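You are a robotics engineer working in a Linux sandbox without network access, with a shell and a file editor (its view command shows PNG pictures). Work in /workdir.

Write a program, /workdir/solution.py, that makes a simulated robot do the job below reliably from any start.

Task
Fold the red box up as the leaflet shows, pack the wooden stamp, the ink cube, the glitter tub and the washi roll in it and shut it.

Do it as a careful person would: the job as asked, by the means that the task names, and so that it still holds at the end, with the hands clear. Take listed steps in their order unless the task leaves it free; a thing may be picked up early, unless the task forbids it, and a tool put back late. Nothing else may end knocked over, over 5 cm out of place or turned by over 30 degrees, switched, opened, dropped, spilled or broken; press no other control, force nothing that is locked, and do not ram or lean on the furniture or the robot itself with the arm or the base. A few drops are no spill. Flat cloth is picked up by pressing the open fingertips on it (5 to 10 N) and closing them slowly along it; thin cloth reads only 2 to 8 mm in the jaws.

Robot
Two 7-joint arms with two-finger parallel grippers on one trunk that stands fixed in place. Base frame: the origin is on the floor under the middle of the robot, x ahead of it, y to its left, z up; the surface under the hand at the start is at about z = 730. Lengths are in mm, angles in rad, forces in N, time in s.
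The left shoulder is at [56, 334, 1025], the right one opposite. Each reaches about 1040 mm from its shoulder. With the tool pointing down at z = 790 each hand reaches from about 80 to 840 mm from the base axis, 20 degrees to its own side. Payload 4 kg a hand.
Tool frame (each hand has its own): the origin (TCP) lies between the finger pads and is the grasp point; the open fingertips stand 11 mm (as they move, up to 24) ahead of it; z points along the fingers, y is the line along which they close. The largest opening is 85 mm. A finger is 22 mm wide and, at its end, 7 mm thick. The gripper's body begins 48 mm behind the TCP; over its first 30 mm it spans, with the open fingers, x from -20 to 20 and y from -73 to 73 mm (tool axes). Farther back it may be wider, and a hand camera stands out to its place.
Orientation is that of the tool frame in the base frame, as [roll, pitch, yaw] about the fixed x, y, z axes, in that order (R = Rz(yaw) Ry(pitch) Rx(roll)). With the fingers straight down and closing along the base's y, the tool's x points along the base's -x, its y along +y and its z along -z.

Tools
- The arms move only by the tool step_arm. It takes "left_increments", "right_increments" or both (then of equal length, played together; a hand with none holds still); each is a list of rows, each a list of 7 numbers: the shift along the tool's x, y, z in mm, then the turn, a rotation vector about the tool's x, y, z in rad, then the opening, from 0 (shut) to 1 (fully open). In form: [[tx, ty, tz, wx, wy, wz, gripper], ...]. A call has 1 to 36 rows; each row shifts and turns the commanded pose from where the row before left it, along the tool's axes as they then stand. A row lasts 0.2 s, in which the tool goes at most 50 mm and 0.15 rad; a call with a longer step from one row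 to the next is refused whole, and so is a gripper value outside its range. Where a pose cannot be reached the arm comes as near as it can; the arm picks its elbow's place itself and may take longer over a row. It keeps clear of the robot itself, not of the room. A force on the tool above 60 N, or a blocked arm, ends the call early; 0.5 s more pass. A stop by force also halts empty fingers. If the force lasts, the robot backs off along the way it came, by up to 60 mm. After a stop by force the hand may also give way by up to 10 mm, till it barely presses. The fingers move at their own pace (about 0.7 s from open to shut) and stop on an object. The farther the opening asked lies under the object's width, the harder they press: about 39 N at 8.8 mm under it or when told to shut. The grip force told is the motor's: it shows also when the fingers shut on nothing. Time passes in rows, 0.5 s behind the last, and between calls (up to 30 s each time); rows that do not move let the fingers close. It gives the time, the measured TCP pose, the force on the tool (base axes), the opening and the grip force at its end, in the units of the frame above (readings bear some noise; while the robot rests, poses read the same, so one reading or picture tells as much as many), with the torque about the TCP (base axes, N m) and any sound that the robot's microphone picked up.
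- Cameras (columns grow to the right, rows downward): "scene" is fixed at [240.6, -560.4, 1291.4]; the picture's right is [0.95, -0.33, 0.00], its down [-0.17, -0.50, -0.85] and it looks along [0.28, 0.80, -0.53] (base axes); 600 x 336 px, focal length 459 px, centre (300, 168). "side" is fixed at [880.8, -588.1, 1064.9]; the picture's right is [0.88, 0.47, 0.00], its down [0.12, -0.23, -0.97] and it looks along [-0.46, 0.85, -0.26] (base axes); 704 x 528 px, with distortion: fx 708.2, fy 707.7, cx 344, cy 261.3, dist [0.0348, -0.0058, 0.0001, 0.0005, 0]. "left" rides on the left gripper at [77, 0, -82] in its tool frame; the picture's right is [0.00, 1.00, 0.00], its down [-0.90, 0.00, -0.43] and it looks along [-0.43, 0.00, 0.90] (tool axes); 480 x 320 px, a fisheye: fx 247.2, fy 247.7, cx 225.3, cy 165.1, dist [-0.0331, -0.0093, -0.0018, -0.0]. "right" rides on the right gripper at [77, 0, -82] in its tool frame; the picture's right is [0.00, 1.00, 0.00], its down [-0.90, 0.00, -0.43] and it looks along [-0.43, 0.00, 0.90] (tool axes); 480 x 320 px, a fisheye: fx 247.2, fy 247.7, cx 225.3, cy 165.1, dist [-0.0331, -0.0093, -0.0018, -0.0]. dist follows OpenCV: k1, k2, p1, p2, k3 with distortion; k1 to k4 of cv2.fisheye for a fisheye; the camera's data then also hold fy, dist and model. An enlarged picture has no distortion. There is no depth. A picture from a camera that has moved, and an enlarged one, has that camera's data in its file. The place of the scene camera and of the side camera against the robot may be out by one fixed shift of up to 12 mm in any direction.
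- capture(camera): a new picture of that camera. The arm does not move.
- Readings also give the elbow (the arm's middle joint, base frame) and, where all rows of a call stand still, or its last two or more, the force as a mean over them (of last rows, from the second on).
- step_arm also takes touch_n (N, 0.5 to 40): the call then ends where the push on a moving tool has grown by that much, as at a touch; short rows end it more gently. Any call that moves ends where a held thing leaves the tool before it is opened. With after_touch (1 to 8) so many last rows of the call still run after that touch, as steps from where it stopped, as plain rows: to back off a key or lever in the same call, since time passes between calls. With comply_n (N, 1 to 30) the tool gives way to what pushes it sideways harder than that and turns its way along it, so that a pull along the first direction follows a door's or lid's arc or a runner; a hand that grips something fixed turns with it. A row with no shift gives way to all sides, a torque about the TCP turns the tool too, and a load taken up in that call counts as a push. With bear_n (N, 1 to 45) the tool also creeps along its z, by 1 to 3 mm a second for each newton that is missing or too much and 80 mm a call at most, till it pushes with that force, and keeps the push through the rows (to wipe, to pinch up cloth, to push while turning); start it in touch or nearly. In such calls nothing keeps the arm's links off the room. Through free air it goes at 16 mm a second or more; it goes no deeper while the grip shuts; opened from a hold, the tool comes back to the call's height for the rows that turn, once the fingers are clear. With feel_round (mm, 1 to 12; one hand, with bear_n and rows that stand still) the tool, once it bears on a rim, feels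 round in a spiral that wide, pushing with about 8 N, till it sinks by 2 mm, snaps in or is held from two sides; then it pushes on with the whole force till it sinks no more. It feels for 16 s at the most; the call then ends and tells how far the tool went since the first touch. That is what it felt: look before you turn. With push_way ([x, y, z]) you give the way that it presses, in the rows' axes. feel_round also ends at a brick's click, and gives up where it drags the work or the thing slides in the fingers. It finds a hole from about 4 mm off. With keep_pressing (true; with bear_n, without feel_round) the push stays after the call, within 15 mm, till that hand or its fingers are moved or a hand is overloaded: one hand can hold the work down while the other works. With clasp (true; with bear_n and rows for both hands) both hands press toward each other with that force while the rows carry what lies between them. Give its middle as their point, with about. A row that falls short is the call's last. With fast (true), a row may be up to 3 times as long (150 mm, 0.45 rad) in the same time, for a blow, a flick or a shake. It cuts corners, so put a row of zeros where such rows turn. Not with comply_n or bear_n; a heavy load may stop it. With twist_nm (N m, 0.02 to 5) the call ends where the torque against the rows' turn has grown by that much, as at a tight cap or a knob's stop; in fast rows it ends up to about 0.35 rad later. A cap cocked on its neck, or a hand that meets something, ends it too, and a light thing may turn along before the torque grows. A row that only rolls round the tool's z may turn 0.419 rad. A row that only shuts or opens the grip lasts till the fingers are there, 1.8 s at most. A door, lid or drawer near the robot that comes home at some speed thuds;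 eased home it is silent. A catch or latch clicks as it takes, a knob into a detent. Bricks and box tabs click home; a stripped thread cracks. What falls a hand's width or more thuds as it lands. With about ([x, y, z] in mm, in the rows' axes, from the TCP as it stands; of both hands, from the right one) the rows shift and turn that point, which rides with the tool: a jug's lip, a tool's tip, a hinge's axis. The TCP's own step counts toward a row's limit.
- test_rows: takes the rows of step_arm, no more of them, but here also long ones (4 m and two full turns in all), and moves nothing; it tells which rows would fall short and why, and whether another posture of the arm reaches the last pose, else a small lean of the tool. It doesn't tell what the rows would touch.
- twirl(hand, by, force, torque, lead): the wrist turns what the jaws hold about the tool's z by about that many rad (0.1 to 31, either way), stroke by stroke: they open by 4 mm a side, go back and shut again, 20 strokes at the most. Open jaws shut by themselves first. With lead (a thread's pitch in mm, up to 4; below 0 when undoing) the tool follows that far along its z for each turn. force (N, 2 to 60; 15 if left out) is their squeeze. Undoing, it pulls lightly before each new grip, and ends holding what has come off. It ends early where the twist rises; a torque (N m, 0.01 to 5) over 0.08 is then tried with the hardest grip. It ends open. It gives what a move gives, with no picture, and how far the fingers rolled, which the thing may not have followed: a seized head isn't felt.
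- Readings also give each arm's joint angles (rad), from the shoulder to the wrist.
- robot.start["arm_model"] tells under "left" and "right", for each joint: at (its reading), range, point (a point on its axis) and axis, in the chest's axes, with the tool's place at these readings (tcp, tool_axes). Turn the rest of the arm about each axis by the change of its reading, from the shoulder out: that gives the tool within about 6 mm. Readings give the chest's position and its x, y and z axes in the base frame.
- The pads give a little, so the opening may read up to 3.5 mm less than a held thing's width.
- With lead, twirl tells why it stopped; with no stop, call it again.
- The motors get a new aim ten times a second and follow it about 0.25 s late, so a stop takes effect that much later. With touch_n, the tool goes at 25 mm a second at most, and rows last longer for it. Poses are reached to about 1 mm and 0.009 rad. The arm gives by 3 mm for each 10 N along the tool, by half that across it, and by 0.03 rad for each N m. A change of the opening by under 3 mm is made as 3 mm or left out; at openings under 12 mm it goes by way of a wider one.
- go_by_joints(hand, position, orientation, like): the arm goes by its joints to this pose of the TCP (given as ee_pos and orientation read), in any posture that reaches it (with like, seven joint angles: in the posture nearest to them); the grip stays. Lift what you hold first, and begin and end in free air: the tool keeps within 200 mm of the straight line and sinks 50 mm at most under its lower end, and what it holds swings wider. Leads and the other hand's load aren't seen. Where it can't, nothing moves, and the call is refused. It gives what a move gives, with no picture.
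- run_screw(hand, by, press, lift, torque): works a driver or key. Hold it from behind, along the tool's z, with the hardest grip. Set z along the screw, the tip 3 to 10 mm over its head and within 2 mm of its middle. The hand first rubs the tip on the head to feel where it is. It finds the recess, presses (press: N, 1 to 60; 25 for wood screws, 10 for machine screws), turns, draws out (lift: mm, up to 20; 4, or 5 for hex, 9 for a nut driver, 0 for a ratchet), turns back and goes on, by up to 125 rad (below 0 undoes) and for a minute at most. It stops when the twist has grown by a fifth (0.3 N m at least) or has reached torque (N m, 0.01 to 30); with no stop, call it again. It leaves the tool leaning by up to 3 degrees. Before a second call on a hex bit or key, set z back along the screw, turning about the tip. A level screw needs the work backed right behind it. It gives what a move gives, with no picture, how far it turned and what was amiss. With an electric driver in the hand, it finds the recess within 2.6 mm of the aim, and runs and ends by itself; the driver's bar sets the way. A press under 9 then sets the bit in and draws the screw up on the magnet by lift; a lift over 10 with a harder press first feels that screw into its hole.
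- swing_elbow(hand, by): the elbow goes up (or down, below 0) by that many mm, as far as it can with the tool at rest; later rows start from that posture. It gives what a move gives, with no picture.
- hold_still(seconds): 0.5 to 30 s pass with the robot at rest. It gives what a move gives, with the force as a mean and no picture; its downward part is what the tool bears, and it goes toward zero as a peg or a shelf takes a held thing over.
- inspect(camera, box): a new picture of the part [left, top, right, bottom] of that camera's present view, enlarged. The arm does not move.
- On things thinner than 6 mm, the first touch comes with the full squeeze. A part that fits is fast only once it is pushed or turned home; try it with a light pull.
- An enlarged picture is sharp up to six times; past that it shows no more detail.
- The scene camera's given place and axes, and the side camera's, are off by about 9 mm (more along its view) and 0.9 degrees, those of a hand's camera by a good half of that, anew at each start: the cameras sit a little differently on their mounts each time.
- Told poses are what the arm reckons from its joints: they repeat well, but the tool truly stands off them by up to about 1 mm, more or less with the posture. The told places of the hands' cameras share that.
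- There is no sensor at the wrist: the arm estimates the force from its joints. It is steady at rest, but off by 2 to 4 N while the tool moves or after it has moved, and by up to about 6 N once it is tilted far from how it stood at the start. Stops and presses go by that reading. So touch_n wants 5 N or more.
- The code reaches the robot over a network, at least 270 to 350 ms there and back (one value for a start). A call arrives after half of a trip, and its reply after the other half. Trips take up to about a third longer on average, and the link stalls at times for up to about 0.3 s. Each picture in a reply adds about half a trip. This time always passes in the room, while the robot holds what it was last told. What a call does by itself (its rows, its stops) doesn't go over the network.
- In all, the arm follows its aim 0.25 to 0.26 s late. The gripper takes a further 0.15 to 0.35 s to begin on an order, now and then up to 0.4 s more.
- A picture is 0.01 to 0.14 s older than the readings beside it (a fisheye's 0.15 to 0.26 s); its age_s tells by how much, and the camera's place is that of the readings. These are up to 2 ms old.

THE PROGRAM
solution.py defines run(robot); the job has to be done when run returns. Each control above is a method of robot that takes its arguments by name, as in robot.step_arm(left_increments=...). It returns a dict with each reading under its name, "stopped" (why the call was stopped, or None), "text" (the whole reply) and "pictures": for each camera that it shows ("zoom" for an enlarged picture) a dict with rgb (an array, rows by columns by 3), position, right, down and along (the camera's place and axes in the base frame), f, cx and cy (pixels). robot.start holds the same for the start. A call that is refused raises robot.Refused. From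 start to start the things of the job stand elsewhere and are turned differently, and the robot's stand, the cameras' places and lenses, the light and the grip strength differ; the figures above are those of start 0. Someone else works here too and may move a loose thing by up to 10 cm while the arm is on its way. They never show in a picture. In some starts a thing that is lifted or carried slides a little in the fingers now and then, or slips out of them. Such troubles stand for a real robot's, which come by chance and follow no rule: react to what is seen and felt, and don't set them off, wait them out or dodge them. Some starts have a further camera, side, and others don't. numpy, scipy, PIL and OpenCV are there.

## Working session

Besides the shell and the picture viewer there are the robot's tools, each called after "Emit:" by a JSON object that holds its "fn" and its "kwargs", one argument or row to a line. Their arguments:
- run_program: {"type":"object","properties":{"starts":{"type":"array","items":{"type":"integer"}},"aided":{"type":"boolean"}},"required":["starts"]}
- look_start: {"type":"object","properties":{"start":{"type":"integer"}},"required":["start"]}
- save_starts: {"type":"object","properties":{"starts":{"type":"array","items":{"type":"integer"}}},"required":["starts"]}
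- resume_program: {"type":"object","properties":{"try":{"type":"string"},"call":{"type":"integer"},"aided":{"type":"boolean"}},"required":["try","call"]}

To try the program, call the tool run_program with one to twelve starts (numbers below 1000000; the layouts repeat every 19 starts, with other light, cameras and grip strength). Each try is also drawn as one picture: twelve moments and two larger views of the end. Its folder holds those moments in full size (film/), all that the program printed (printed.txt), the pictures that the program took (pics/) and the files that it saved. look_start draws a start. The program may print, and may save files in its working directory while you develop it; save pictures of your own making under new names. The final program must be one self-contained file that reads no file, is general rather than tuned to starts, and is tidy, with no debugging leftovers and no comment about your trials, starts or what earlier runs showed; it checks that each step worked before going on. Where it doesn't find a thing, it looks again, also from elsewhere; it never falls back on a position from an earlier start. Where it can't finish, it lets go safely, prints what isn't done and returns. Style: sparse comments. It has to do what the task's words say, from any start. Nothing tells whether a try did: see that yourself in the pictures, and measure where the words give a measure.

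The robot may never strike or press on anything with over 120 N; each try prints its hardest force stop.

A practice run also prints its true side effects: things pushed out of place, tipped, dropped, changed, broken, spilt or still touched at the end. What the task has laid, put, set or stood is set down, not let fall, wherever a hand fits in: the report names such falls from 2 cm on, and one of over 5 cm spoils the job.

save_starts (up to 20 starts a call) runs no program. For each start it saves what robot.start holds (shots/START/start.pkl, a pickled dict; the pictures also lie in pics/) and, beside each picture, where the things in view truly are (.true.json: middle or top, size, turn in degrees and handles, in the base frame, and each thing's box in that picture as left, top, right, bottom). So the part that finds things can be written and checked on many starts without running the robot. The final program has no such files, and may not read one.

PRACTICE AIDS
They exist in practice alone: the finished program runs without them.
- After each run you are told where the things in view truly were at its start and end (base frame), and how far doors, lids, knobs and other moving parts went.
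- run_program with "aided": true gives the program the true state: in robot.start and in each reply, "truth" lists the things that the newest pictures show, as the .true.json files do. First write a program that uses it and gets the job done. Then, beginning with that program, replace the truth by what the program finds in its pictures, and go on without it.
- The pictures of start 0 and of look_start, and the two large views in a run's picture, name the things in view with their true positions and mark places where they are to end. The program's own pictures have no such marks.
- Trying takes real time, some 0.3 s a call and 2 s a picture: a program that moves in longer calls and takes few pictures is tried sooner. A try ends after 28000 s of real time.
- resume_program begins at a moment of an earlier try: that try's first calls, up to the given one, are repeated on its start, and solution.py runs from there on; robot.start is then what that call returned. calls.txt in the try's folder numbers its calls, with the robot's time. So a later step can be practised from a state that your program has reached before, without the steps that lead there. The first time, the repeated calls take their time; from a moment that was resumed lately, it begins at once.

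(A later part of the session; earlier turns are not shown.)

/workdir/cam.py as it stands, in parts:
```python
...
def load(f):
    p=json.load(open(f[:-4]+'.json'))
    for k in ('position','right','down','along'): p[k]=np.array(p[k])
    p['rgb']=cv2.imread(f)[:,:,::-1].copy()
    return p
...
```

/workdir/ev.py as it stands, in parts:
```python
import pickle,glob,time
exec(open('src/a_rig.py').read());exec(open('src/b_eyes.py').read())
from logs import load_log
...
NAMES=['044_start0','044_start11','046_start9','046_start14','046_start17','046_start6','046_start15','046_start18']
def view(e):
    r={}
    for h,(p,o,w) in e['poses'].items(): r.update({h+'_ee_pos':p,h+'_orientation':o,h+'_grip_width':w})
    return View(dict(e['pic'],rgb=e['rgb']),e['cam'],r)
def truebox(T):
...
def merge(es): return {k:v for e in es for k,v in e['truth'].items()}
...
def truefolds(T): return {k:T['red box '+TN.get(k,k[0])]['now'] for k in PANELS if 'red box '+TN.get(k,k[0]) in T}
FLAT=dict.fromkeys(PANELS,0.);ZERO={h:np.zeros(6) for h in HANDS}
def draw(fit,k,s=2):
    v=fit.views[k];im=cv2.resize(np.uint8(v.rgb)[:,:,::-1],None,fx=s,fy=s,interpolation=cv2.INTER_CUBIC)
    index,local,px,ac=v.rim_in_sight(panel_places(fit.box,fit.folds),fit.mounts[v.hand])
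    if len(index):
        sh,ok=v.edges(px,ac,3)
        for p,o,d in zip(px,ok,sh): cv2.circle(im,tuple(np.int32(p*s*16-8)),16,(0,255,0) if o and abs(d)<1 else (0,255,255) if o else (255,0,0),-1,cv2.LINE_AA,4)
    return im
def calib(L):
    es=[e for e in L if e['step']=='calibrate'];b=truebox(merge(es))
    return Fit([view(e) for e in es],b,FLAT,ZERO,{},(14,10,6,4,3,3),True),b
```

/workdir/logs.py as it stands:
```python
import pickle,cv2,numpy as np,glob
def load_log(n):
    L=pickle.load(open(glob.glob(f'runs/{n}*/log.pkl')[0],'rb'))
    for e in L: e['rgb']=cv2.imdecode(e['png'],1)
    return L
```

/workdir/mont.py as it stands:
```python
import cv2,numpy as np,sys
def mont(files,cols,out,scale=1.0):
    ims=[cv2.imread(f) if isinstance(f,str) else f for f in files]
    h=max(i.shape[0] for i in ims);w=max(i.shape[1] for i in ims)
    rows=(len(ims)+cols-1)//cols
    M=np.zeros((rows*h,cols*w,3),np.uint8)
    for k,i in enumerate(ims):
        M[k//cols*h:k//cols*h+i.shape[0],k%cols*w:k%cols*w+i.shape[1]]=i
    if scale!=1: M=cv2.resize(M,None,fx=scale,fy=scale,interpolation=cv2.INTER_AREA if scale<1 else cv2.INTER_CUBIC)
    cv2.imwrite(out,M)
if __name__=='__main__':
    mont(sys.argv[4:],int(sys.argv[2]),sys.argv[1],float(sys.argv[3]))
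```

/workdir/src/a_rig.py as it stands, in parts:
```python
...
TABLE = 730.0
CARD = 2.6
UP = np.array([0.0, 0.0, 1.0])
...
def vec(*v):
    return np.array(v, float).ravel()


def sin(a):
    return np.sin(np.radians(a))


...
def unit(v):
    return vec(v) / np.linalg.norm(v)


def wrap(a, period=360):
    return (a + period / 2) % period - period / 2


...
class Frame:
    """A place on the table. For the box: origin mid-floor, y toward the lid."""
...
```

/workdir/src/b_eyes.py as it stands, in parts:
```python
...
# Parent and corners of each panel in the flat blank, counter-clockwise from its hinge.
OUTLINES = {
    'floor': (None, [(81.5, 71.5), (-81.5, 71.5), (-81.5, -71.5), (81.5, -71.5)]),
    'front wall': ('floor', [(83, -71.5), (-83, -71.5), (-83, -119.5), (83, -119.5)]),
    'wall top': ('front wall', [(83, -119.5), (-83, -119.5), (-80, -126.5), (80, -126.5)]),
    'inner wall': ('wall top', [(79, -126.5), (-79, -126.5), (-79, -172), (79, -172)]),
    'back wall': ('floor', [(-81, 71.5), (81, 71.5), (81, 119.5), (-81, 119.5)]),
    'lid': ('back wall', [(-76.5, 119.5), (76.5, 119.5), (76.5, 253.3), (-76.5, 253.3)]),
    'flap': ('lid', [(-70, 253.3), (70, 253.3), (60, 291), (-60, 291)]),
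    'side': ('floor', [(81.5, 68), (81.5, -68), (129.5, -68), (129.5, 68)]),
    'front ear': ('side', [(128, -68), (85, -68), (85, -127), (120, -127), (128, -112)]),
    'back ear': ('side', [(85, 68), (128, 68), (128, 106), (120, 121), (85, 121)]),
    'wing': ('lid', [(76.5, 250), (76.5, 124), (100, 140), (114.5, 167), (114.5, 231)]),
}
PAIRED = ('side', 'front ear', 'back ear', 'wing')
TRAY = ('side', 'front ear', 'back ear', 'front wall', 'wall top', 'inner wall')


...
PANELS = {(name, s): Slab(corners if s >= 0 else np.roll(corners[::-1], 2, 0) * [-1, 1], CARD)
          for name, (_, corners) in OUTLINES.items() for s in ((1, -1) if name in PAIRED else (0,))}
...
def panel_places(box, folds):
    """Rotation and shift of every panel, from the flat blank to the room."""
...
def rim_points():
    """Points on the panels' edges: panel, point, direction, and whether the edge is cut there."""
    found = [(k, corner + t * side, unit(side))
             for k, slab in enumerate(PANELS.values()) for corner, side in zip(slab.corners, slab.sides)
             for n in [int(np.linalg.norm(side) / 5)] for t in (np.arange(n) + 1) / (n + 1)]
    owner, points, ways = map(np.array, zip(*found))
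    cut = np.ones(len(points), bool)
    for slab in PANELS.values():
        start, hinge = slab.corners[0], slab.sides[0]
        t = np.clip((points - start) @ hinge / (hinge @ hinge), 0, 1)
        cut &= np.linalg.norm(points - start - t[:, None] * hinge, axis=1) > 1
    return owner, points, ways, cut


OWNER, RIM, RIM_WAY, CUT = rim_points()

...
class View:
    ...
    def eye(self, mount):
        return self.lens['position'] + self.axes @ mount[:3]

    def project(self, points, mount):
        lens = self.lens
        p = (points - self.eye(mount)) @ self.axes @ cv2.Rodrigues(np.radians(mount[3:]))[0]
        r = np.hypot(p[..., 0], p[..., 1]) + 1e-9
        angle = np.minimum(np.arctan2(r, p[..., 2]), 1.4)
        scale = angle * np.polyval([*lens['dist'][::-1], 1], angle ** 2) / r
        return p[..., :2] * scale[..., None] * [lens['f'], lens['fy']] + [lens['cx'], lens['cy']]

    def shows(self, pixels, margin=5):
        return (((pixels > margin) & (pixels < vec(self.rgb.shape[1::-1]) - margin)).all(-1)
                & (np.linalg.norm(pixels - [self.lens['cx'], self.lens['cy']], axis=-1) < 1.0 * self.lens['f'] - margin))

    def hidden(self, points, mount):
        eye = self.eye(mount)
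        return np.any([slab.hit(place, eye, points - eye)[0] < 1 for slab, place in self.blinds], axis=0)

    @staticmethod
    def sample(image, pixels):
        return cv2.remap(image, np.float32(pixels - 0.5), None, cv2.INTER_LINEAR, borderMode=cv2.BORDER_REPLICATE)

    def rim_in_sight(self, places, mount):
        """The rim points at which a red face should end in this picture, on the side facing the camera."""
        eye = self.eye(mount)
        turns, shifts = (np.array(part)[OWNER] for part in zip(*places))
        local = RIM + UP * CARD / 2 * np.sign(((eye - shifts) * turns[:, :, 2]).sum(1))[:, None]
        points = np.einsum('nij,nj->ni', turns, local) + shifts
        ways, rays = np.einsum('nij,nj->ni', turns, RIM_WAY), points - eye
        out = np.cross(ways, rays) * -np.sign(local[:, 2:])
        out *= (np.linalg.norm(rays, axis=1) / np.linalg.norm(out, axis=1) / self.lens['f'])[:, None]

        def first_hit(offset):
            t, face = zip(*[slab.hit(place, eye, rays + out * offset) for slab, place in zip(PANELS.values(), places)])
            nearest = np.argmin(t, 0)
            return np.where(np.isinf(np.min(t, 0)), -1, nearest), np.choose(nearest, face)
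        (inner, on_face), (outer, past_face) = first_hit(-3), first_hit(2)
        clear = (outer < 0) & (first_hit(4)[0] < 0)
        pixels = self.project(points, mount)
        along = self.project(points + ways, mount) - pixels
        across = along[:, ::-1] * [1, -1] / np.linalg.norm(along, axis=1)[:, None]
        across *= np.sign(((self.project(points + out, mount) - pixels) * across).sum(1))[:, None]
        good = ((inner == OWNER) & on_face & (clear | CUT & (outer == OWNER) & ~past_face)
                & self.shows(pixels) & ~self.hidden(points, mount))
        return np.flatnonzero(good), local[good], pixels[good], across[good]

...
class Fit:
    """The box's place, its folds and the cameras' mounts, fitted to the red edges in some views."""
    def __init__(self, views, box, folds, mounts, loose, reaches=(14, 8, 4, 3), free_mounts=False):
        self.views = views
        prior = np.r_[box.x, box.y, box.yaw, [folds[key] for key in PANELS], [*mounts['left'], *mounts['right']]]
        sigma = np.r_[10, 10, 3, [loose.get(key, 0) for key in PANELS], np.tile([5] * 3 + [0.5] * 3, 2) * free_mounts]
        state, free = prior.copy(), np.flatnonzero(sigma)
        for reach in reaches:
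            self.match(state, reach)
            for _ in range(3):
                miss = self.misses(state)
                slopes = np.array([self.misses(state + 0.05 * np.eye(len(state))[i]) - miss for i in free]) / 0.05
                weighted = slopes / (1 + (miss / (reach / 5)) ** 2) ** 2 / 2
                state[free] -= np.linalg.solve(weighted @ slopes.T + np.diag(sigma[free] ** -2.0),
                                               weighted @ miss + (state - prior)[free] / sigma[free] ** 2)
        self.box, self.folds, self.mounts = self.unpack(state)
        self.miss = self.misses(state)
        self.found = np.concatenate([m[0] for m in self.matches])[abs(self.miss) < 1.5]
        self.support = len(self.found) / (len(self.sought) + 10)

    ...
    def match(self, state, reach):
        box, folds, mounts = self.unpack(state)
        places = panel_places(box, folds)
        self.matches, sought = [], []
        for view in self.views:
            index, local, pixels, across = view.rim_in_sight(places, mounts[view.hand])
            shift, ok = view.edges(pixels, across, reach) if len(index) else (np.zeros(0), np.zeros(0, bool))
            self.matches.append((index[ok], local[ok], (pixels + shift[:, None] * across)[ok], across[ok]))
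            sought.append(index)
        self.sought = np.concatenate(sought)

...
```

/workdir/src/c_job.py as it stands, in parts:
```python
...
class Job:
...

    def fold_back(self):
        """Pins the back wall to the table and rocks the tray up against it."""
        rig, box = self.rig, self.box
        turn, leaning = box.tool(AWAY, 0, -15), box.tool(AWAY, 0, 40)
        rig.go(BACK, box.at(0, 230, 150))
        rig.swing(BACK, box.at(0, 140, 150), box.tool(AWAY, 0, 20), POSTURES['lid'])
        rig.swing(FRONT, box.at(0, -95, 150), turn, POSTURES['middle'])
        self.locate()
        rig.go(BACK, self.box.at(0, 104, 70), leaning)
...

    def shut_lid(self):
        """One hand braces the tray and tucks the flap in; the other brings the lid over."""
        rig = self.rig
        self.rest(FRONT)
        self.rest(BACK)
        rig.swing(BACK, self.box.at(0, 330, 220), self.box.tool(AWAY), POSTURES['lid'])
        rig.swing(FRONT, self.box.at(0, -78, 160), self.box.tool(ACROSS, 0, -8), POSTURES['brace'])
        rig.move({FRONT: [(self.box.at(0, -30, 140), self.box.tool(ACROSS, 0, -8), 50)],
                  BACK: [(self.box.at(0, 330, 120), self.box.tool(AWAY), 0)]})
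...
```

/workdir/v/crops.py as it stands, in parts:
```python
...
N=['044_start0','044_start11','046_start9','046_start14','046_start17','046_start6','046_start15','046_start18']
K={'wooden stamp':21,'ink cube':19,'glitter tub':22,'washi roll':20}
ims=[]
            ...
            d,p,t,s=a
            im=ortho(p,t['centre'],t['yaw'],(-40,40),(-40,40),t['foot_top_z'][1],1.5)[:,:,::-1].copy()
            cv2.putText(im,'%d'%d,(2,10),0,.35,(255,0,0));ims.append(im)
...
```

View /workdir/v/m.png

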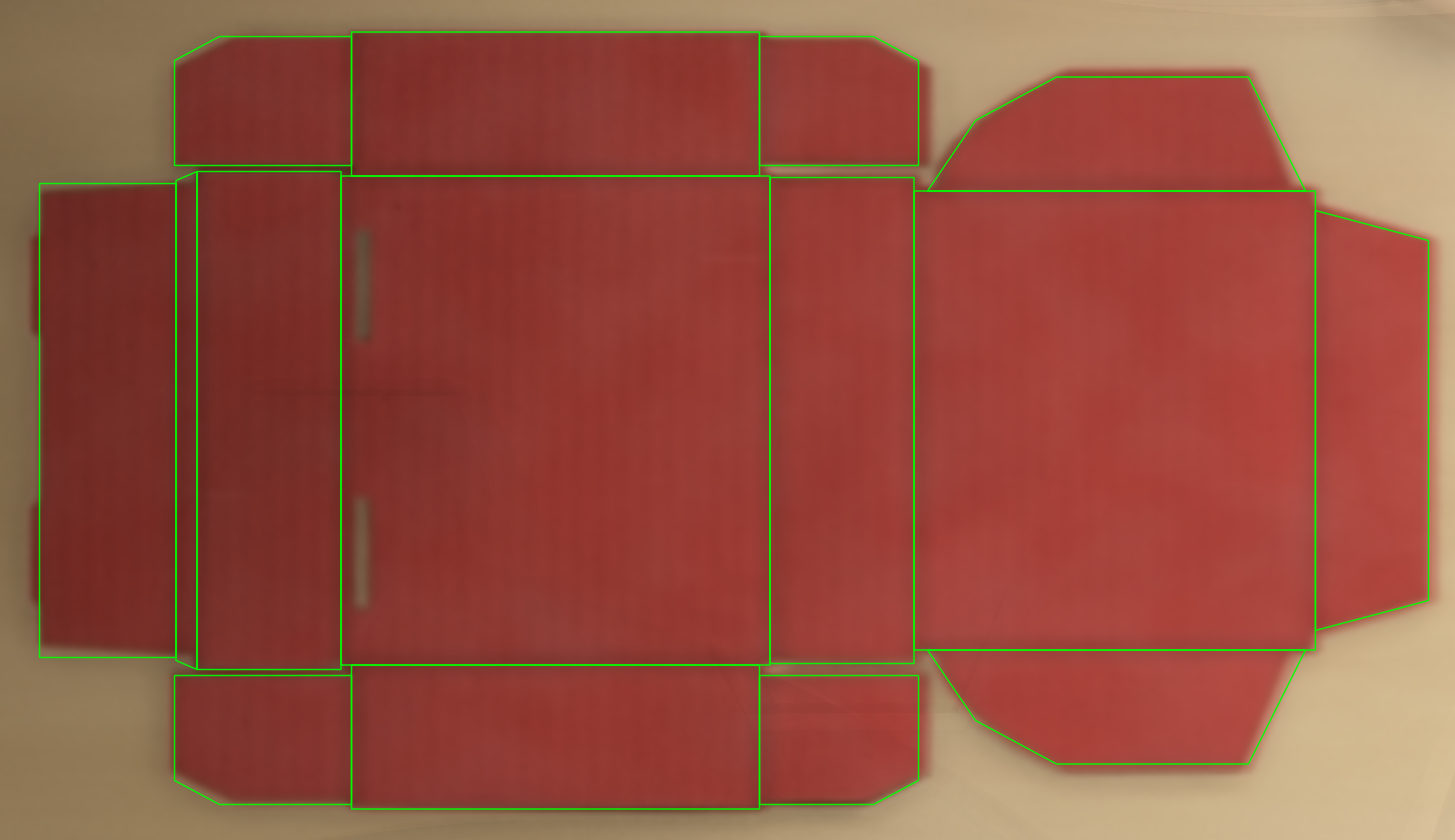

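```bash
cd /workdir && export PYTHONPATH=.:$PYTHONPATH && python - <<'EOF'
s=open('src/b_eyes.py').read()
a=s.index("OUTLINES = {");b=s.index("TRAY = ")
s=s[:a]+'''OUTLINES = {
    'floor': (None, [(81.5, 71.5), (-81.5, 71.5), (-81.5, -71.5), (81.5, -71.5)]),
    'front wall': ('floor', [(83, -71.5), (-83, -71.5), (-83, -119.5), (83, -119.5)]),
    'wall top': ('front wall', [(80, -119.5), (-80, -119.5), (-80, -126.5), (80, -126.5)]),
    'inner wall': ('wall top', [(79, -126.5), (-79, -126.5), (-76, -172), (76, -172)]),
    'tab': ('inner wall', [(61, -172), (28, -172), (28, -174.5), (61, -174.5)]),
    'back wall': ('floor', [(-81, 71.5), (81, 71.5), (81, 119.5), (-81, 119.5)]),
    'lid': ('back wall', [(-77, 119.5), (77, 119.5), (77, 253.3), (-77, 253.3)]),
    'flap': ('lid', [(-71, 253.3), (71, 253.3), (61, 292), (-61, 292)]),
    'side': ('floor', [(81.5, 68), (81.5, -68), (129.5, -68), (129.5, 68)]),
    'front ear': ('side', [(128, -68), (85, -68), (85, -126), (117, -126), (128, -107)]),
    'back ear': ('side', [(85, 68), (128, 68), (128, 107), (117, 125), (85, 125)]),
    'wing': ('lid', [(77, 247), (77, 123), (100, 139), (116.5, 168), (116.5, 231)]),
}
PAIRED = ('tab', 'side', 'front ear', 'back ear', 'wing')
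'''+s[b:]
open('src/b_eyes.py','w').write(s)
EOF
cat > v/t2.py <<'EOF'
exec(open('ev.py').read())
D={}
for n in NAMES:
    L=load_log(n);f,b=calib(L);f.match(np.r_[f.box.x,f.box.y,f.box.yaw,np.zeros(len(PANELS)),f.mounts['left'],f.mounts['right']],6)
    print(n,vec(f.box.x-b.x,f.box.y-b.y,wrap(f.box.yaw-b.yaw)),f.mounts,'%.2f %.2f'%(f.support,np.median(abs(f.miss))))
    for v,(idx,loc,tg,ac) in zip(f.views,f.matches):
        m=f.mounts[v.hand];P=(loc+UP*1.3)@f.box.axes.T+f.box.origin;o=np.cross(RIM_WAY[idx],UP)@f.box.axes.T
        g=((v.project(P+o,m)-v.project(P,m))*ac).sum(1);d=((tg-v.project(P,m))*ac).sum(1)/g
        for i,x,gg in zip(idx,d,g):
            if gg>0.8: D.setdefault(i,[]).append(x)
K=list(PANELS)
for k,key in enumerate(K):
    for c,sd in zip(PANELS[key].corners,PANELS[key].sides):
        ii=[i for i in np.flatnonzero(OWNER==k) if np.allclose(RIM_WAY[i],unit(sd)) and len(D.get(i,[]))>5]
        if ii: print(key,c[:2],'->',(c+sd)[:2],vec([np.median(D[i]) for i in ii])[::1+len(ii)//12])
EOF
python v/t2.py
```

```text
044_start0 [-0.1  0.5 -0.1] {'left': array([-1.3,  1.5,  9.5,  0.1, -0.3,  0. ]), 'right': array([-1.8, -0.9, -7.7,  0.4, -0. , -0.4])} 0.98 0.31
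044_start11 [0.5 0.6 0.2] {'left': array([ 4.5, -3.1, -2.9,  0.1,  0.4, -0.5]), 'right': array([-0.2,  4.8, -2.6,  0.3,  0.2, -0.1])} 0.97 0.27
046_start9 [ 0.4  0.2 -0.3] {'left': array([-0.8,  0.9, -1.2,  0.2, -0.2,  0.4]), 'right': array([ 1.6,  0.5,  2.2, -0.1, -0.1, -0.5])} 0.94 0.30
046_start14 [0.4 0.1 0.2] {'left': array([ 1.7, -0.9,  0.3,  0.4, -0.4, -0.5]), 'right': array([-2.9,  2.1, -1.3,  0.3, -0.5, -0.5])} 0.96 0.36
046_start17 [-0.6 -0.6 -0.2] {'left': array([-1.8,  3.5, -4.6,  0.4, -0.8, -0.5]), 'right': array([ 4.9,  0.8, -5.1,  0.5, -0.4,  0. ])} 0.96 0.27
046_start6 [-0.1  0.1 -0.2] {'left': array([ 6.6,  2.9, -6.6, -0.4,  0. ,  0.1]), 'right': array([ 5.3,  6.2,  1.9, -0.2, -0.6,  0.5])} 0.97 0.26
046_start15 [ 0.4  1.  -0.2] {'left': array([ 7.9,  1.1, -3.7, -0.4,  0.3,  0.8]), 'right': array([-2.2, -0.1,  5.6, -0.1,  0. , -0.2])} 0.86 0.29
046_start18 [ 0.1  0.4 -0.2] {'left': array([-0.6,  4.7,  1.7,  0.1, -0.2,  0.1]), 'right': array([-1.5, -0.9, -3.5,  0.3, -0.6,  0.6])} 0.95 0.29
('wall top', 0) [ -80.  -119.5] -> [ -80.  -126.5] [-0.9]
('wall top', 0) [  80.  -126.5] -> [  80.  -119.5] [-1.2]
('inner wall', 0) [ -79.  -126.5] -> [ -76. -172.] [-0.1 -0.1 -0.1 -0.  -0.  -0.  -0.1  0.   0.1]
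('inner wall', 0) [ -76. -172.] -> [  76. -172.] [ 0.1  1.7 -0.4 -0.1 -0.2 -0.2 -0.1  0.6 -0.1]
('inner wall', 0) [  76. -172.] -> [  79.  -126.5] [-0.7 -0.5 -0.7 -0.5 -0.6 -0.6 -0.5 -0.4 -0.5]
('lid', 0) [ 77.  119.5] -> [ 77.  253.3] [0.2 0.9]
('lid', 0) [ 77.  253.3] -> [-77.  253.3] [0.5 1.2]
('lid', 0) [-77.  253.3] -> [-77.  119.5] [1.1]
('flap', 0) [ 71.  253.3] -> [ 61. 292.] [ 0.8  0.6  0.5  0.3  0.1 -0.1 -0.3]
('flap', 0) [ 61. 292.] -> [-61. 292.] [-0.   0.   0.1  0.1  0.1  0.1  0.1  0.2  0.5]
('flap', 0) [-61. 292.] -> [-71.  253.3] [0.2 0.6 0.7 0.7]
('side', 1) [129.5 -68. ] -> [129.5  68. ] [0.2 0.1 0.3 0.5 0.5 0.4 0.4 0.5 0.2]
('side', -1) [-129.5   68. ] -> [-129.5  -68. ] [-0.  -0.1  0.   0.1  0.   0.   0.  -0.   0.1]
('front ear', 1) [ 85. -68.] -> [  85. -126.] [-0.3]
('front ear', 1) [  85. -126.] -> [ 117. -126.] [1.9 1.8 1.7 1.9 1.6 1.6]
('front ear', -1) [-128.  -68.] -> [-128. -107.] [-0.3 -0.3 -0.4 -0.3 -0.2 -0.2 -0.4]
('front ear', -1) [-128. -107.] -> [-117. -126.] [-0.1  0.2  0.5  0.8]
('front ear', -1) [-117. -126.] -> [ -85. -126.] [1.2 1.3 1.3 1.2 1.5 1.2]
('front ear', -1) [ -85. -126.] -> [-85. -68.] [-0.1]
('back ear', 1) [128.  68.] -> [128. 107.] [ 0.1 -0.   0.1  0.   0.   0.  -0. ]
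('back ear', 1) [128. 107.] -> [117. 125.] [-1.1 -0.7 -0.4 -0.2]
('back ear', 1) [117. 125.] -> [ 85. 125.] [-1.6 -1.5 -1.3 -1.3 -1.5 -1.4]
('back ear', 1) [ 85. 125.] -> [85. 68.] [0.5]
('back ear', -1) [-85.  68.] -> [-85. 125.] [-0.2]
('back ear', -1) [-85. 125.] -> [-117.  125.] [-0.5 -0.3 -0.2 -0.6 -0.2 -0.6]
('back ear', -1) [-117.  125.] -> [-128.  107.] [-0.4 -0.7 -1.1 -1.4]
('back ear', -1) [-128.  107.] -> [-128.   68.] [-0.5 -0.4 -0.4 -0.4 -0.4 -0.4 -0.3]
('wing', 1) [ 77. 123.] -> [100. 139.] [-1.1  0.5  0.3 -0.1]
('wing', 1) [100. 139.] -> [116.5 168. ] [-0.1  0.3  0.5  0.6  0.5  0.2]
('wing', 1) [116.5 168. ] -> [116.5 231. ] [0.9 0.9 0.9 0.8 1.  1. ]
('wing', 1) [116.5 231. ] -> [ 77. 247.] [ 0.  -0.  -0.4 -0.4 -0.6 -0.6 -0.7 -0.7]
('wing', -1) [-77. 247.] -> [-116.5  231. ] [-0.4 -0.4 -0.2 -0.1 -0.1 -0.1 -0.1 -0.2]
('wing', -1) [-116.5  231. ] -> [-116.5  168. ] [0.2]
```

```bash
cd /workdir && export PYTHONPATH=.:$PYTHONPATH && python - <<'EOF'
s=open('src/b_eyes.py').read()
a=s.index("OUTLINES = {");b=s.index("PAIRED = ")
s=s[:a]+'''OUTLINES = {
    'floor': (None, [(81.5, 71.5), (-81.5, 71.5), (-81.5, -71.5), (81.5, -71.5)]),
    'front wall': ('floor', [(83, -71.5), (-83, -71.5), (-83, -119.5), (83, -119.5)]),
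    'wall top': ('front wall', [(79, -119.5), (-79, -119.5), (-79, -126.5), (79, -126.5)]),
    'inner wall': ('wall top', [(78.7, -126.5), (-78.7, -126.5), (-75.7, -171.8), (75.7, -171.8)]),
    'tab': ('inner wall', [(61, -171.8), (28, -171.8), (28, -174.5), (61, -174.5)]),
    'back wall': ('floor', [(-81, 71.5), (81, 71.5), (81, 119.5), (-81, 119.5)]),
    'lid': ('back wall', [(-77.5, 119.5), (77.5, 119.5), (77.5, 253.5), (-77.5, 253.5)]),
    'flap': ('lid', [(-72, 253.5), (72, 253.5), (61, 292), (-61, 292)]),
    'side': ('floor', [(81.5, 68), (81.5, -68), (129.7, -68), (129.7, 68)]),
    'front ear': ('side', [(127.8, -68), (85, -68), (85, -127.5), (117, -127.5), (127.8, -107)]),
    'back ear': ('side', [(85, 68), (127.8, 68), (127.8, 105), (117, 124), (85, 124)]),
    'wing': ('lid', [(77.5, 246), (77.5, 123.5), (100, 139), (117.2, 168), (117.2, 230.7)]),
}
'''+s[b:]
open('src/b_eyes.py','w').write(s)
EOF
cat >> ev.py <<'EOF'
def groups(L):
    G=[]
    for i,e in enumerate(L):
        e['i']=i
        if G and G[-1][-1]['clock']==e['clock'] and G[-1][-1]['cam']!=e['cam']: G[-1].append(e)
        else: G.append([e])
    return G
AB=lambda k:''.join(w[0] for w in k[0].split()).upper()+{1:'+',-1:'-',0:''}[k[1]] if k[0] not in('flap','floor') else k[0]
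EOF
cat > v/t3.py <<'EOF'
import sys
exec(open('ev.py').read())
for n in sys.argv[1:]:
    L=load_log(n);f,b=calib(L);mounts=f.mounts;box=f.box;folds=dict(FLAT);nom=dict(FLAT);ims=[]
    for g in groups(L):
        if g[0]['step'] in ('find_all','lay_blank','calibrate'): continue
        new={**FLAT,**g[0]['folds']}
        if new['wall top',0]==35: new['wall top',0]=6;new['inner wall',0]=70
        for k in new:
            if new[k]!=nom[k]: folds[k]=new[k]
        nom=new
        loose={k:4 for k in PANELS if folds[k] and k!=('floor',0)}
        if folds['floor',0]: loose['floor',0]=4
        t=time.time();f=Fit([view(e) for e in g],box,folds,mounts,loose);box=f.box;folds=f.folds
        T=merge(g);tb=truebox(T);tf=truefolds(T)
        print(g[0]['i'],g[0]['step'][-5:],''.join(e['cam'][0] for e in g),vec(*(box.origin-tb.origin)[:2],wrap(box.yaw-tb.yaw)) if tb else '-','%d/%d'%(len(f.found),len(f.sought)),*['%s%+.0f'%(AB(k),folds[k]-v) for k,v in tf.items() if abs(folds[k]-v)>1.5])
        ims+=[draw(f,k,1) for k in range(len(g))]
    pickle.dump(ims,open('v/ims.pkl','wb'))
EOF
python v/t3.py 044_start11 046_start14
```

```text
22 sides lr [0.5 0.1 0.3] 356/388
24 sides lr [0.1 0.6 0.4] 333/367
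26 sides lr [ 0.9 -0.3  0.4] 327/368
28 sides lr [ 0.9 -0.1  0.2] 323/356
30 _ears lr [ 1.3  0.5 -0. ] 285/296 S-+2
32 _ears lr [0.8 0.4 0. ] 284/296 S-+2
34 _ears lr [1.3 0.1 0.1] 257/270 S-+2 BE-+2
36 _ears lr [0.4 0.6 0.2] 180/198 BE-+2
38 _ears lr [0.2 0.1 0.3] 145/171 BE-+2
40 _ears lr [ 0.5 -0.3  0.1] 200/231 BE-+2
42 front lr [1.1 0.3 0.3] 269/296
44 front lr [0.4 1.3 0.2] 143/175 S--2
46 front lr [0.8 0.4 0.6] 367/372
48 _back lr [ 0.6 -0.1  0.3] 358/363
50 _back lr [ 0.5 -0.   0.4] 227/238 FW-5 WT-2 BE--2
52 _back lr [-2.3 -0.1  0.7] 347/352 FW-5 WT-2 IW-2 S-+2
54 d_lid lr [-0.9  0.   0.4] 136/146 WT-2 BW+2 S-+2
56 d_lid lr [-1.1 -0.7  0.6] 137/144 WT-2
58 d_lid lr [ 0.3 -0.2 -0.3] 127/142 WT-2
60 d_lid lr [-1.3 -0.1  0.2] 145/182 WT-2 flap-3 S--2 W++3
62 d_lid lr [-0.7 -1.1  0.4] 192/230 WT-2 IW-2 S++2
64 pack r [-0.9 -1.1  0.7] 3/3 S++2
65 pack r [-0.9 -1.1  0.7] 0/0 S++2
66 pack r [1.4 0.2 0.3] 72/81 WT-2 IW-2
67 pack r [1.8 0.9 0.3] 112/115 WT-2 IW-2
68 pack l [ 0.6 -1.2  0.1] 47/47 WT-2 IW-2
69 pack l [ 1.1 -1.3 -0. ] 2/2 WT-2 IW-2
70 pack l [ 0.2 -1.4  0.4] 87/94 WT-2 IW-2
71 pack l [ 0.1 -1.1  0.3] 104/105 WT-2 IW-2
72 pack l [ 0.1 -1.1  0.3] 0/0 WT-2 IW-2
73 pack l [ 0.1 -1.1  0.3] 0/0 WT-2 IW-2
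74 pack l [-0.3 -0.7  0.3] 81/90 WT-2 IW-2
75 pack l [-0.2 -0.3  0.3] 105/106 WT-2 IW-2
76 pack l [-0.2 -0.3  0.3] 0/0 WT-2 IW-2
77 pack l [-0.2 -0.3  0.3] 0/0 WT-2 IW-2
78 pack l [ 0.  -0.9  0.3] 82/91 WT-2 IW-2 BW+2
79 pack l [ 0.3 -0.4  0.3] 104/106 WT-2 IW-2
80 t_lid lr [ 0.5 -0.8  0.1] 99/105 WT-2 IW-2
82 t_lid lr [ 0.4 -0.4  0.2] 152/175 WT-2 IW-2
84 t_lid lr [0.1 0.8 0.2] 138/141 WT-2 IW-2
36 sides lr [ 0.2 -1.   0.1] 357/390
38 sides lr [ 0.4 -0.8  0.2] 319/362
40 sides lr [ 1.4 -0.9  0.2] 342/389
42 sides lr [ 1.4 -1.5  0. ] 314/364
44 _ears lr [ 1.5 -0.3  0.2] 282/295
46 _ears lr [ 1.  -0.6 -0. ] 276/292
48 _ears lr [ 1.9 -1.5  0. ] 256/272 BE-+2
50 _ears lr [ 1.4 -0.5  0. ] 180/203 BE-+2
52 _ears lr [ 0.7 -0.4  0.2] 150/177 BE-+2
54 _ears lr [ 1.2 -1.1  0.1] 199/234 BE-+2
56 front lr [ 1.5 -0.2  0.1] 256/294
58 front lr [ 0.9  0.3 -0. ] 125/156 IW-3 S--2
60 front lr [ 0.8 -1.   0.4] 369/379 WT+7 IW-7 BE-+3
62 _back lr [ 0.9 -1.6  0.2] 346/364 FW-3 WT+7 IW-7
64 _back lr [ 0.3 -2.2  0.2] 204/215 FW-6 WT+4 BE-+2
66 _back lr [-1.9 -1.2  0.6] 297/308 FW-6 WT+4 IW-8 BE++3 BE-+3
68 d_lid lr [ 0.9 -0.6 -0.1] 135/147 WT+4 BW+2 BE++3
70 d_lid lr [-0.2 -1.4  0.4] 142/145 WT+4 BW+2 BE++3 W++2
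72 d_lid lr [ 0.7 -1.  -0. ] 100/107 WT+4 BE++3 W--2
74 d_lid lr [-1.3 -0.5  0.3] 144/165 WT+4 BW+3 flap-2 BE++3
76 d_lid lr [-0.2 -1.6  0.3] 203/229 WT+4 IW-8 S-+2
78 pack r [-0.2 -1.6  0.3] 0/0 S-+2 W++3
79 pack r [-0.2 -1.6  0.3] 0/0 WT+4 S-+2 W++3
80 pack r [ 1.8 -0.5  0.3] 83/90 WT+4 IW-8 W++3
81 pack r [1.3 0.1 0.3] 102/103 WT+4 IW-8 W++3
82 pack l [-0.2 -2.   0.6] 29/29 WT+4 IW-8 W++3
83 pack l [-0.2 -1.7  0.9] 17/18 WT+5 IW-8 W++3
84 pack l [-0.1 -2.9  0.3] 115/115 WT+5 IW-8 W-+2
85 pack l [-0.2 -2.7  0.3] 132/137 WT+5 IW-8 W-+2
86 pack l [-0.1 -3.1  0.2] 12/12 WT+5 IW-8
87 pack l [-0.  -2.6  0.3] 9/9 WT+5 IW-8
88 pack l [-0.2 -2.1  0.4] 84/92 WT+5 IW-8
89 pack l [ 0.1 -2.   0.4] 105/105 WT+5 IW-8
90 pack l [ 0.1 -2.   0.4] 0/0 WT+5 IW-8 W-+2
91 pack l [ 0.1 -2.   0.4] 0/0 WT+5 IW-8 W-+2
92 pack l [ 0.5 -2.2  0.4] 81/90 WT+5 IW-8
93 pack l [ 0.2 -1.9  0.4] 104/104 WT+5 IW-8
94 t_lid lr [-0.5 -2.   0.4] 111/124 WT+5 IW-8
96 t_lid lr [ 1.2 -0.4  0.1] 147/180 FW+3 WT+5 IW-8 BE--3
98 t_lid lr [0.1 1.2 0.1] 134/149 WT+5 IW-8 BE--3
```

```bash
cd /workdir && export PYTHONPATH=.:$PYTHONPATH && python - <<'EOF'
import pickle,cv2
from mont import mont
I=pickle.load(open('v/ims.pkl','rb'))
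mont([I[i-36] for i in (64,66,72,84,94,96,97,98,99)],3,'v/m.png',1.1)
EOF
```

```text
(no output)
```

View /workdir/v/m.png

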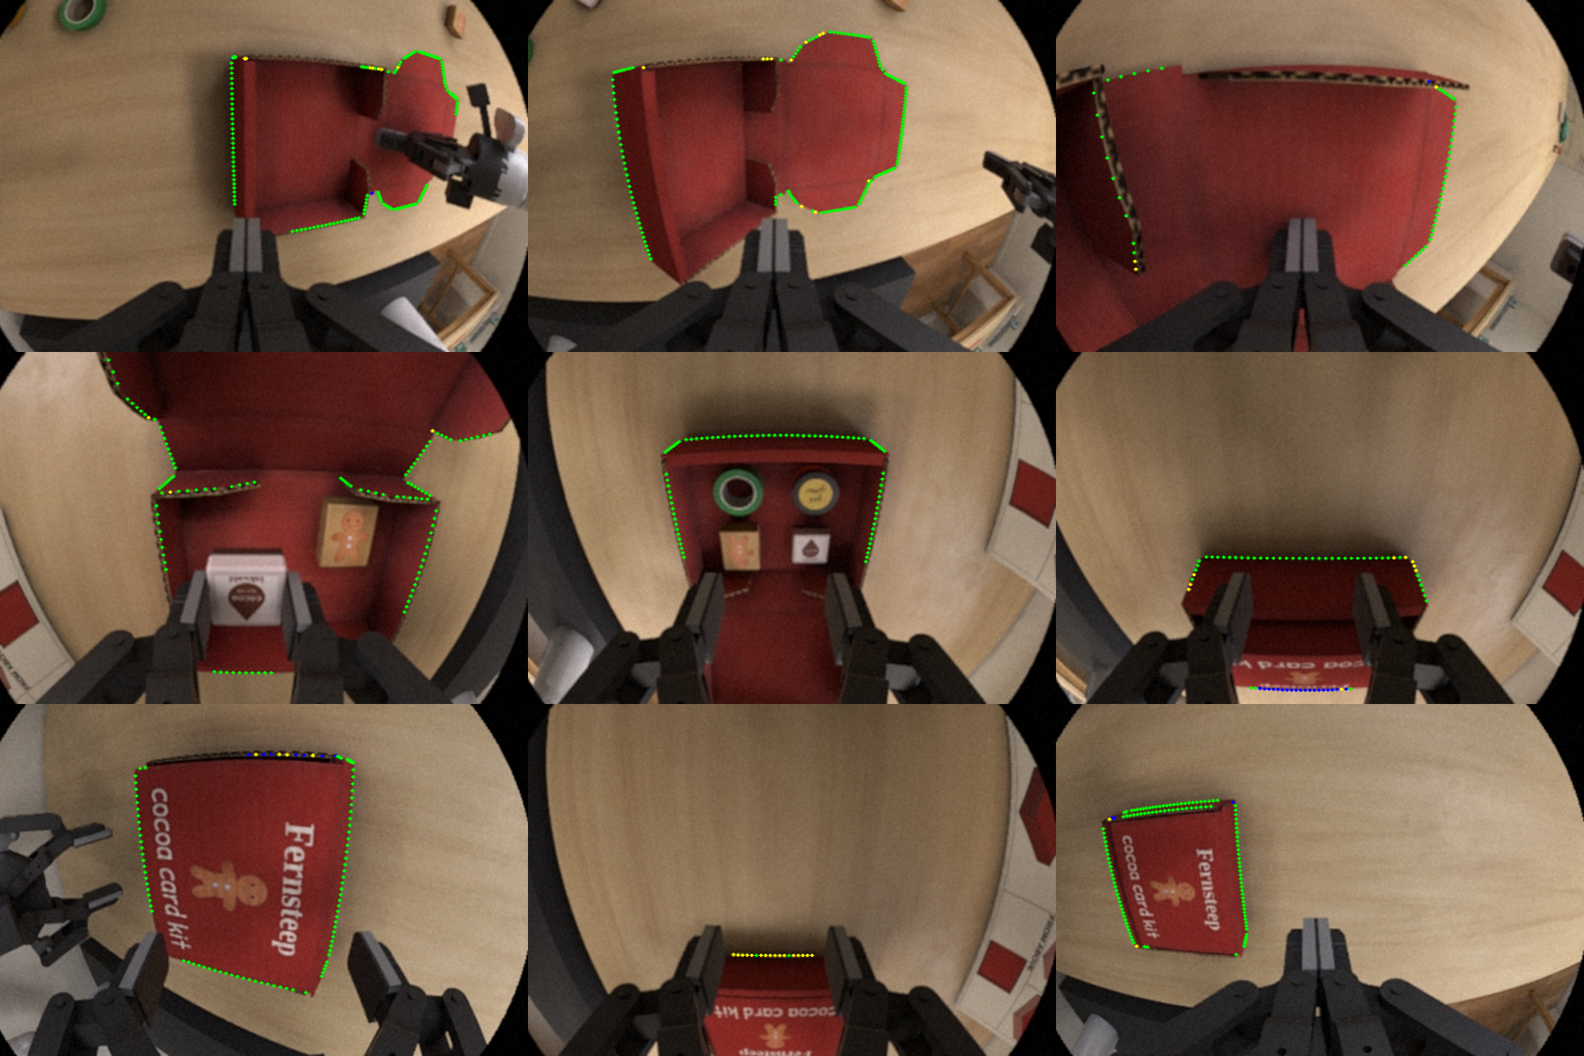

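```bash
cd /workdir && export PYTHONPATH=.:$PYTHONPATH && python - <<'EOF'
s=open('src/b_eyes.py').read()
s=s.replace('''"""Points on the panels' edges: panel, point, direction, and whether the edge is cut there."""''','''"""Points on the panels' edges: panel, point, direction, and the hinge it lies on (-1 on a cut edge)."""''')
s=s.replace('''    cut = np.ones(len(points), bool)
    for slab in PANELS.values():
        start, hinge = slab.corners[0], slab.sides[0]
        t = np.clip((points - start) @ hinge / (hinge @ hinge), 0, 1)
        cut &= np.linalg.norm(points - start - t[:, None] * hinge, axis=1) > 1
    return owner, points, ways, cut


OWNER, RIM, RIM_WAY, CUT = rim_points()''','''    hinges = np.full(len(points), -1)
    for k, slab in enumerate(PANELS.values()):
        start, line = slab.corners[0], slab.sides[0]
        t = np.clip((points - start) @ line / (line @ line), 0, 1)
        hinges[np.linalg.norm(points - start - t[:, None] * line, axis=1) < 1] = k
    return owner, points, ways, hinges


OWNER, RIM, RIM_WAY, HINGE = rim_points()
BULGE = 0.0''')
s=s.replace("def rim_in_sight(self, places, mount):","def rim_in_sight(self, box, folds, mount):")
s=s.replace("""        eye = self.eye(mount)
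        turns, shifts = (np.array(part)[OWNER] for part in zip(*places))
        local = RIM + UP * CARD / 2 * np.sign(((eye - shifts) * turns[:, :, 2]).sum(1))[:, None]
""","""        eye, places = self.eye(mount), panel_places(box, folds)
        turns, shifts = (np.array(part)[OWNER] for part in zip(*places))
        local = RIM + UP * CARD / 2 * np.sign(((eye - shifts) * turns[:, :, 2]).sum(1))[:, None]
        local += np.cross(RIM_WAY, UP) * BULGE * sin(vec([folds[key] for key in PANELS] + [0]))[HINGE, None]
""")
s=s.replace("clear | CUT & (outer","clear | (HINGE < 0) & (outer")
s=s.replace("""        places = panel_places(box, folds)
        self.matches""","""        self.matches""").replace("view.rim_in_sight(places, mounts","view.rim_in_sight(box, folds, mounts")
open('src/b_eyes.py','w').write(s)
s=open('ev.py').read().replace("v.rim_in_sight(panel_places(fit.box,fit.folds),","v.rim_in_sight(fit.box,fit.folds,");open('ev.py','w').write(s)
EOF
cat > v/t4.py <<'EOF'
import sys
exec(open('ev.py').read())
LL={n:load_log(n) for n in ['044_start0','044_start11','046_start14','046_start18']}
C={n:calib(L)[0] for n,L in LL.items()}
pickle.dump({n:calib(load_log(n))[0].mounts for n in NAMES},open('v/mounts.pkl','wb'))
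for BULGE in (0,.7,1.3):
  E={};A={}
  for n,L in LL.items():
    f=C[n];mounts=f.mounts;box=f.box;folds=dict(FLAT);nom=dict(FLAT)
    for j,g in enumerate([g for g in groups(L) if g[0]['step'] not in ('find_all','lay_blank','calibrate')]):
        new={**FLAT,**g[0]['folds']}
        if new['wall top',0]==35: new['wall top',0]=6;new['inner wall',0]=70
        for k in new:
            if new[k]!=nom[k]: folds[k]=new[k]
        nom=new
        loose={k:4 for k in PANELS if folds[k] and not(nom['front wall',0] and k[0] in TRAY and k[0]!='back ear')}
        f=Fit([view(e) for e in g],box,folds,mounts,loose);box=f.box;folds=f.folds
        T=merge(g);tb=truebox(T);tf=truefolds(T)
        if tb and len(f.found)>60: E.setdefault(g[0]['step']+(str(j) if g[0]['step'] in('fold_back','shut_lid') else ''),[]).append(vec(*(box.origin-tb.origin)[:2],wrap(box.yaw-tb.yaw)))
        for k,v in tf.items():
            if k in loose and (OWNER[f.found]==list(PANELS).index(k)).sum()>7: A.setdefault(AB(k),[]).append(folds[k]-v)
  print(BULGE,*['%s %s±%s'%(k[-7:],np.mean(v,0),np.std(v,0)[:2]) for k,v in E.items()],sep='\n  ');print(*['%s %.1f±%.1f'%(k,np.mean(v),np.std(v)) for k,v in A.items()])
EOF
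python v/t4.py
cat > v/t5.py <<'EOF'
exec(open('ev.py').read())
M=pickle.load(open('v/mounts.pkl','rb'))
K={'wooden stamp':(36,46,21),'ink cube':(34,34,19),'glitter tub':(40,40,22),'washi roll':(42,42,20)}
im=np.full((700,1300,3),255,np.uint8);im2=im.copy();rng=np.random.default_rng(0)
def feat(c): c=np.log(c+6);return np.stack([c[...,0]-c[...,1],c[...,2]-c[...,1],c.mean(-1)],-1)
def plot(F,col):
    for u,v,l in F: 
        cv2.circle(im,(int(500+u*500),int(250-v*330)),1,col,-1)
for n in NAMES:
    L=load_log(n);TT=[]
    for e in L:
        v=view(e);m=M[n][e['cam']];F=feat(cv2.blur(v.rgb,(2,2)))
        G=np.stack(np.meshgrid(np.arange(330,690,8),np.arange(-480,400,8),TABLE),-1).reshape(-1,3);px=v.project(G,m);ok=v.shows(px)&~v.hidden(G,m)&(np.linalg.norm(G-v.eye(m),axis=1)<500)
        f=v.sample(F,px[ok][:,None])[:,0] if ok.any() else np.zeros((0,3));red=f[:,0]>.7
        if (~red).sum()<100: continue
        ref=np.median(f[~red],0);TT.append([e['cam']=='left',*ref]);plot((f-ref)[rng.choice(len(f),25)],(170,170,170))
        for k,(a,b,h) in K.items():
            t=e['truth'].get(k)
            if not t or t['centre'][2]>748 or e['step']=='shut_lid': continue
            p=rng.uniform(-.45,.45,(60,2))*[a,b]
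            if k[0] in'gw' and k[1]!='o': p=p[np.linalg.norm(p,axis=1)<a*.46]
            P=np.c_[p,0*p[:,0]+t['foot_top_z'][1]-730]@Frame(0,0,t['yaw']).axes.T+[*t['centre'][:2],730];px=v.project(P,m)
            if v.shows(px).all() and not v.hidden(P,m).any() and np.linalg.norm(P[0]-v.eye(m))<400:
                plot(v.sample(F,px[:,None])[:,0]-ref,{'wo':(0,120,255),'in':(255,0,0),'gl':(0,200,200),'wa':(0,160,0)}[k[:2]])
    TT=np.array(TT);print(n,*[(np.round(TT[TT[:,0]==c,1:3].mean(0),2).tolist(),np.round(TT[TT[:,0]==c,1:3].std(0),2).tolist()) for c in (0,1)])
for x in np.arange(-1,1.6,.2): cv2.line(im,(int(500+x*500),0),(int(500+x*500),700),(0,0,0) if abs(x)<.01 else (220,220,220));cv2.putText(im,'%.1f'%x,(int(500+x*500),12),0,.4,(0,0,0))
for y in np.arange(-1.4,.8,.2): cv2.line(im,(0,int(250-y*330)),(1300,int(250-y*330)),(0,0,0) if abs(y)<.01 else (220,220,220));cv2.putText(im,'%.1f'%y,(0,int(250-y*330)),0,.4,(0,0,0))
cv2.imwrite('v/m.png',im)
EOF
python v/t5.py
```

```text
0
  d_sides [ 0.4 -0.2  0. ]±[0.5 0.8]
  ld_ears [ 0.7 -0.3 -0. ]±[0.5 0.8]
  d_front [0.4 0.1 0.1]±[0.6 0.8]
  _back13 [ 0.1 -0.4 -0. ]±[0.6 0.6]
  _back14 [ 0.3 -1.   0. ]±[0.3 1.1]
  _back15 [-1.6 -0.5  0.3]±[0.8 0.4]
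  old_lid [ 0.1 -0.5 -0. ]±[0.6 0.9]
  pack [-0.1 -0.5  0.1]±[0.6 1.4]
  t_lid37 [ 0.1 -1.1  0. ]±[0.4 0.9]
  t_lid38 [ 0.4 -0.8 -0. ]±[0.8 0.5]
  t_lid39 [-0.1  1.1  0. ]±[0.4 0.4]
S+ 0.2±0.6 S- 0.6±0.7 BE+ 0.1±1.0 BE- 0.1±1.2 FE+ 0.5±0.5 FE- 0.8±1.2 IW -1.6±1.4 BW 0.5±1.5 W+ 0.8±1.0 W- 0.8±0.4 flap -1.0±1.2 L 0.3±0.8
0.7
  d_sides [ 0.4 -0.2  0. ]±[0.5 0.8]
  ld_ears [ 0.7 -0.3 -0. ]±[0.6 0.8]
  d_front [0.4 0.2 0.1]±[0.5 0.9]
  _back13 [-0.2 -0.6  0.1]±[0.7 0.6]
  _back14 [-0.2 -1.1  0.1]±[0.7 1.1]
  _back15 [-1.8 -0.5  0.3]±[0.9 0.4]
  old_lid [-0.1 -0.4  0. ]±[0.7 1.4]
  pack [-0.1 -0.9  0.1]±[0.6 1.3]
  t_lid37 [ 0.1 -1.2  0. ]±[0.4 0.8]
  t_lid38 [ 0.4 -0.9  0.1]±[0.8 0.7]
  t_lid39 [-0.1  1.   0. ]±[0.4 0.4]
S+ 0.2±0.6 S- 0.7±0.7 BE+ 0.4±0.8 BE- 0.2±1.1 FE+ 0.5±0.5 FE- 1.0±1.3 IW -2.4±0.3 BW 0.9±1.7 W+ 1.1±1.0 W- 0.6±0.7 flap -0.5±1.2 L 0.2±1.0
1.3
  d_sides [ 0.5 -0.2  0. ]±[0.5 0.8]
  ld_ears [ 0.8 -0.3 -0.1]±[0.6 0.8]
  d_front [0.4 0.1 0.1]±[0.6 0.8]
  _back13 [-0.2 -0.7  0.1]±[0.7 0.6]
  _back14 [-0.3 -1.1  0.2]±[0.8 1.1]
  _back15 [-1.6 -0.5  0.3]±[0.8 0.4]
  old_lid [-0.3 -0.6  0.1]±[0.8 0.9]
  pack [-0.1 -1.3  0.1]±[0.6 1.2]
  t_lid37 [ 0.1 -1.3 -0. ]±[0.4 0.8]
  t_lid38 [ 0.3 -1.2  0.3]±[0.7 0.9]
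  t_lid39 [-0.1  1.   0.1]±[0.4 0.4]
S+ 0.2±0.6 S- 0.7±0.7 BE+ 0.6±0.9 BE- 0.7±1.0 FE+ 0.5±0.5 FE- 1.0±1.2 IW -2.5±0.3 BW 1.1±1.6 W+ 1.0±1.1 W- 0.5±0.7 flap -0.2±1.4 L -0.0±1.2
044_start0 ([0.12999999523162842, -0.27000001072883606], [0.009999999776482582, 0.019999999552965164]) ([0.1599999964237213, -0.2800000011920929], [0.009999999776482582, 0.019999999552965164])
044_start11 ([0.1599999964237213, -0.28999999165534973], [0.009999999776482582, 0.019999999552965164]) ([0.17000000178813934, -0.33000001311302185], [0.019999999552965164, 0.029999999329447746])
046_start9 ([0.18000000715255737, -0.2800000011920929], [0.029999999329447746, 0.029999999329447746]) ([0.17000000178813934, -0.3100000023841858], [0.019999999552965164, 0.019999999552965164])
046_start14 ([0.15000000596046448, -0.2199999988079071], [0.019999999552965164, 0.029999999329447746]) ([0.20000000298023224, -0.2800000011920929], [0.009999999776482582, 0.029999999329447746])
046_start17 ([0.2199999988079071, -0.3100000023841858], [0.019999999552965164, 0.019999999552965164]) ([0.23999999463558197, -0.3499999940395355], [0.05000000074505806, 0.019999999552965164])
046_start6 ([0.14000000059604645, -0.25999999046325684], [0.009999999776482582, 0.029999999329447746]) ([0.14000000059604645, -0.25], [0.009999999776482582, 0.019999999552965164])
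046_start15 ([0.09000000357627869, -0.2199999988079071], [0.05000000074505806, 0.029999999329447746]) ([0.10999999940395355, -0.2199999988079071], [0.05999999865889549, 0.07000000029802322])
046_start18 ([0.1599999964237213, -0.2800000011920929], [0.009999999776482582, 0.019999999552965164]) ([0.10999999940395355, -0.25], [0.009999999776482582, 0.019999999552965164])
```

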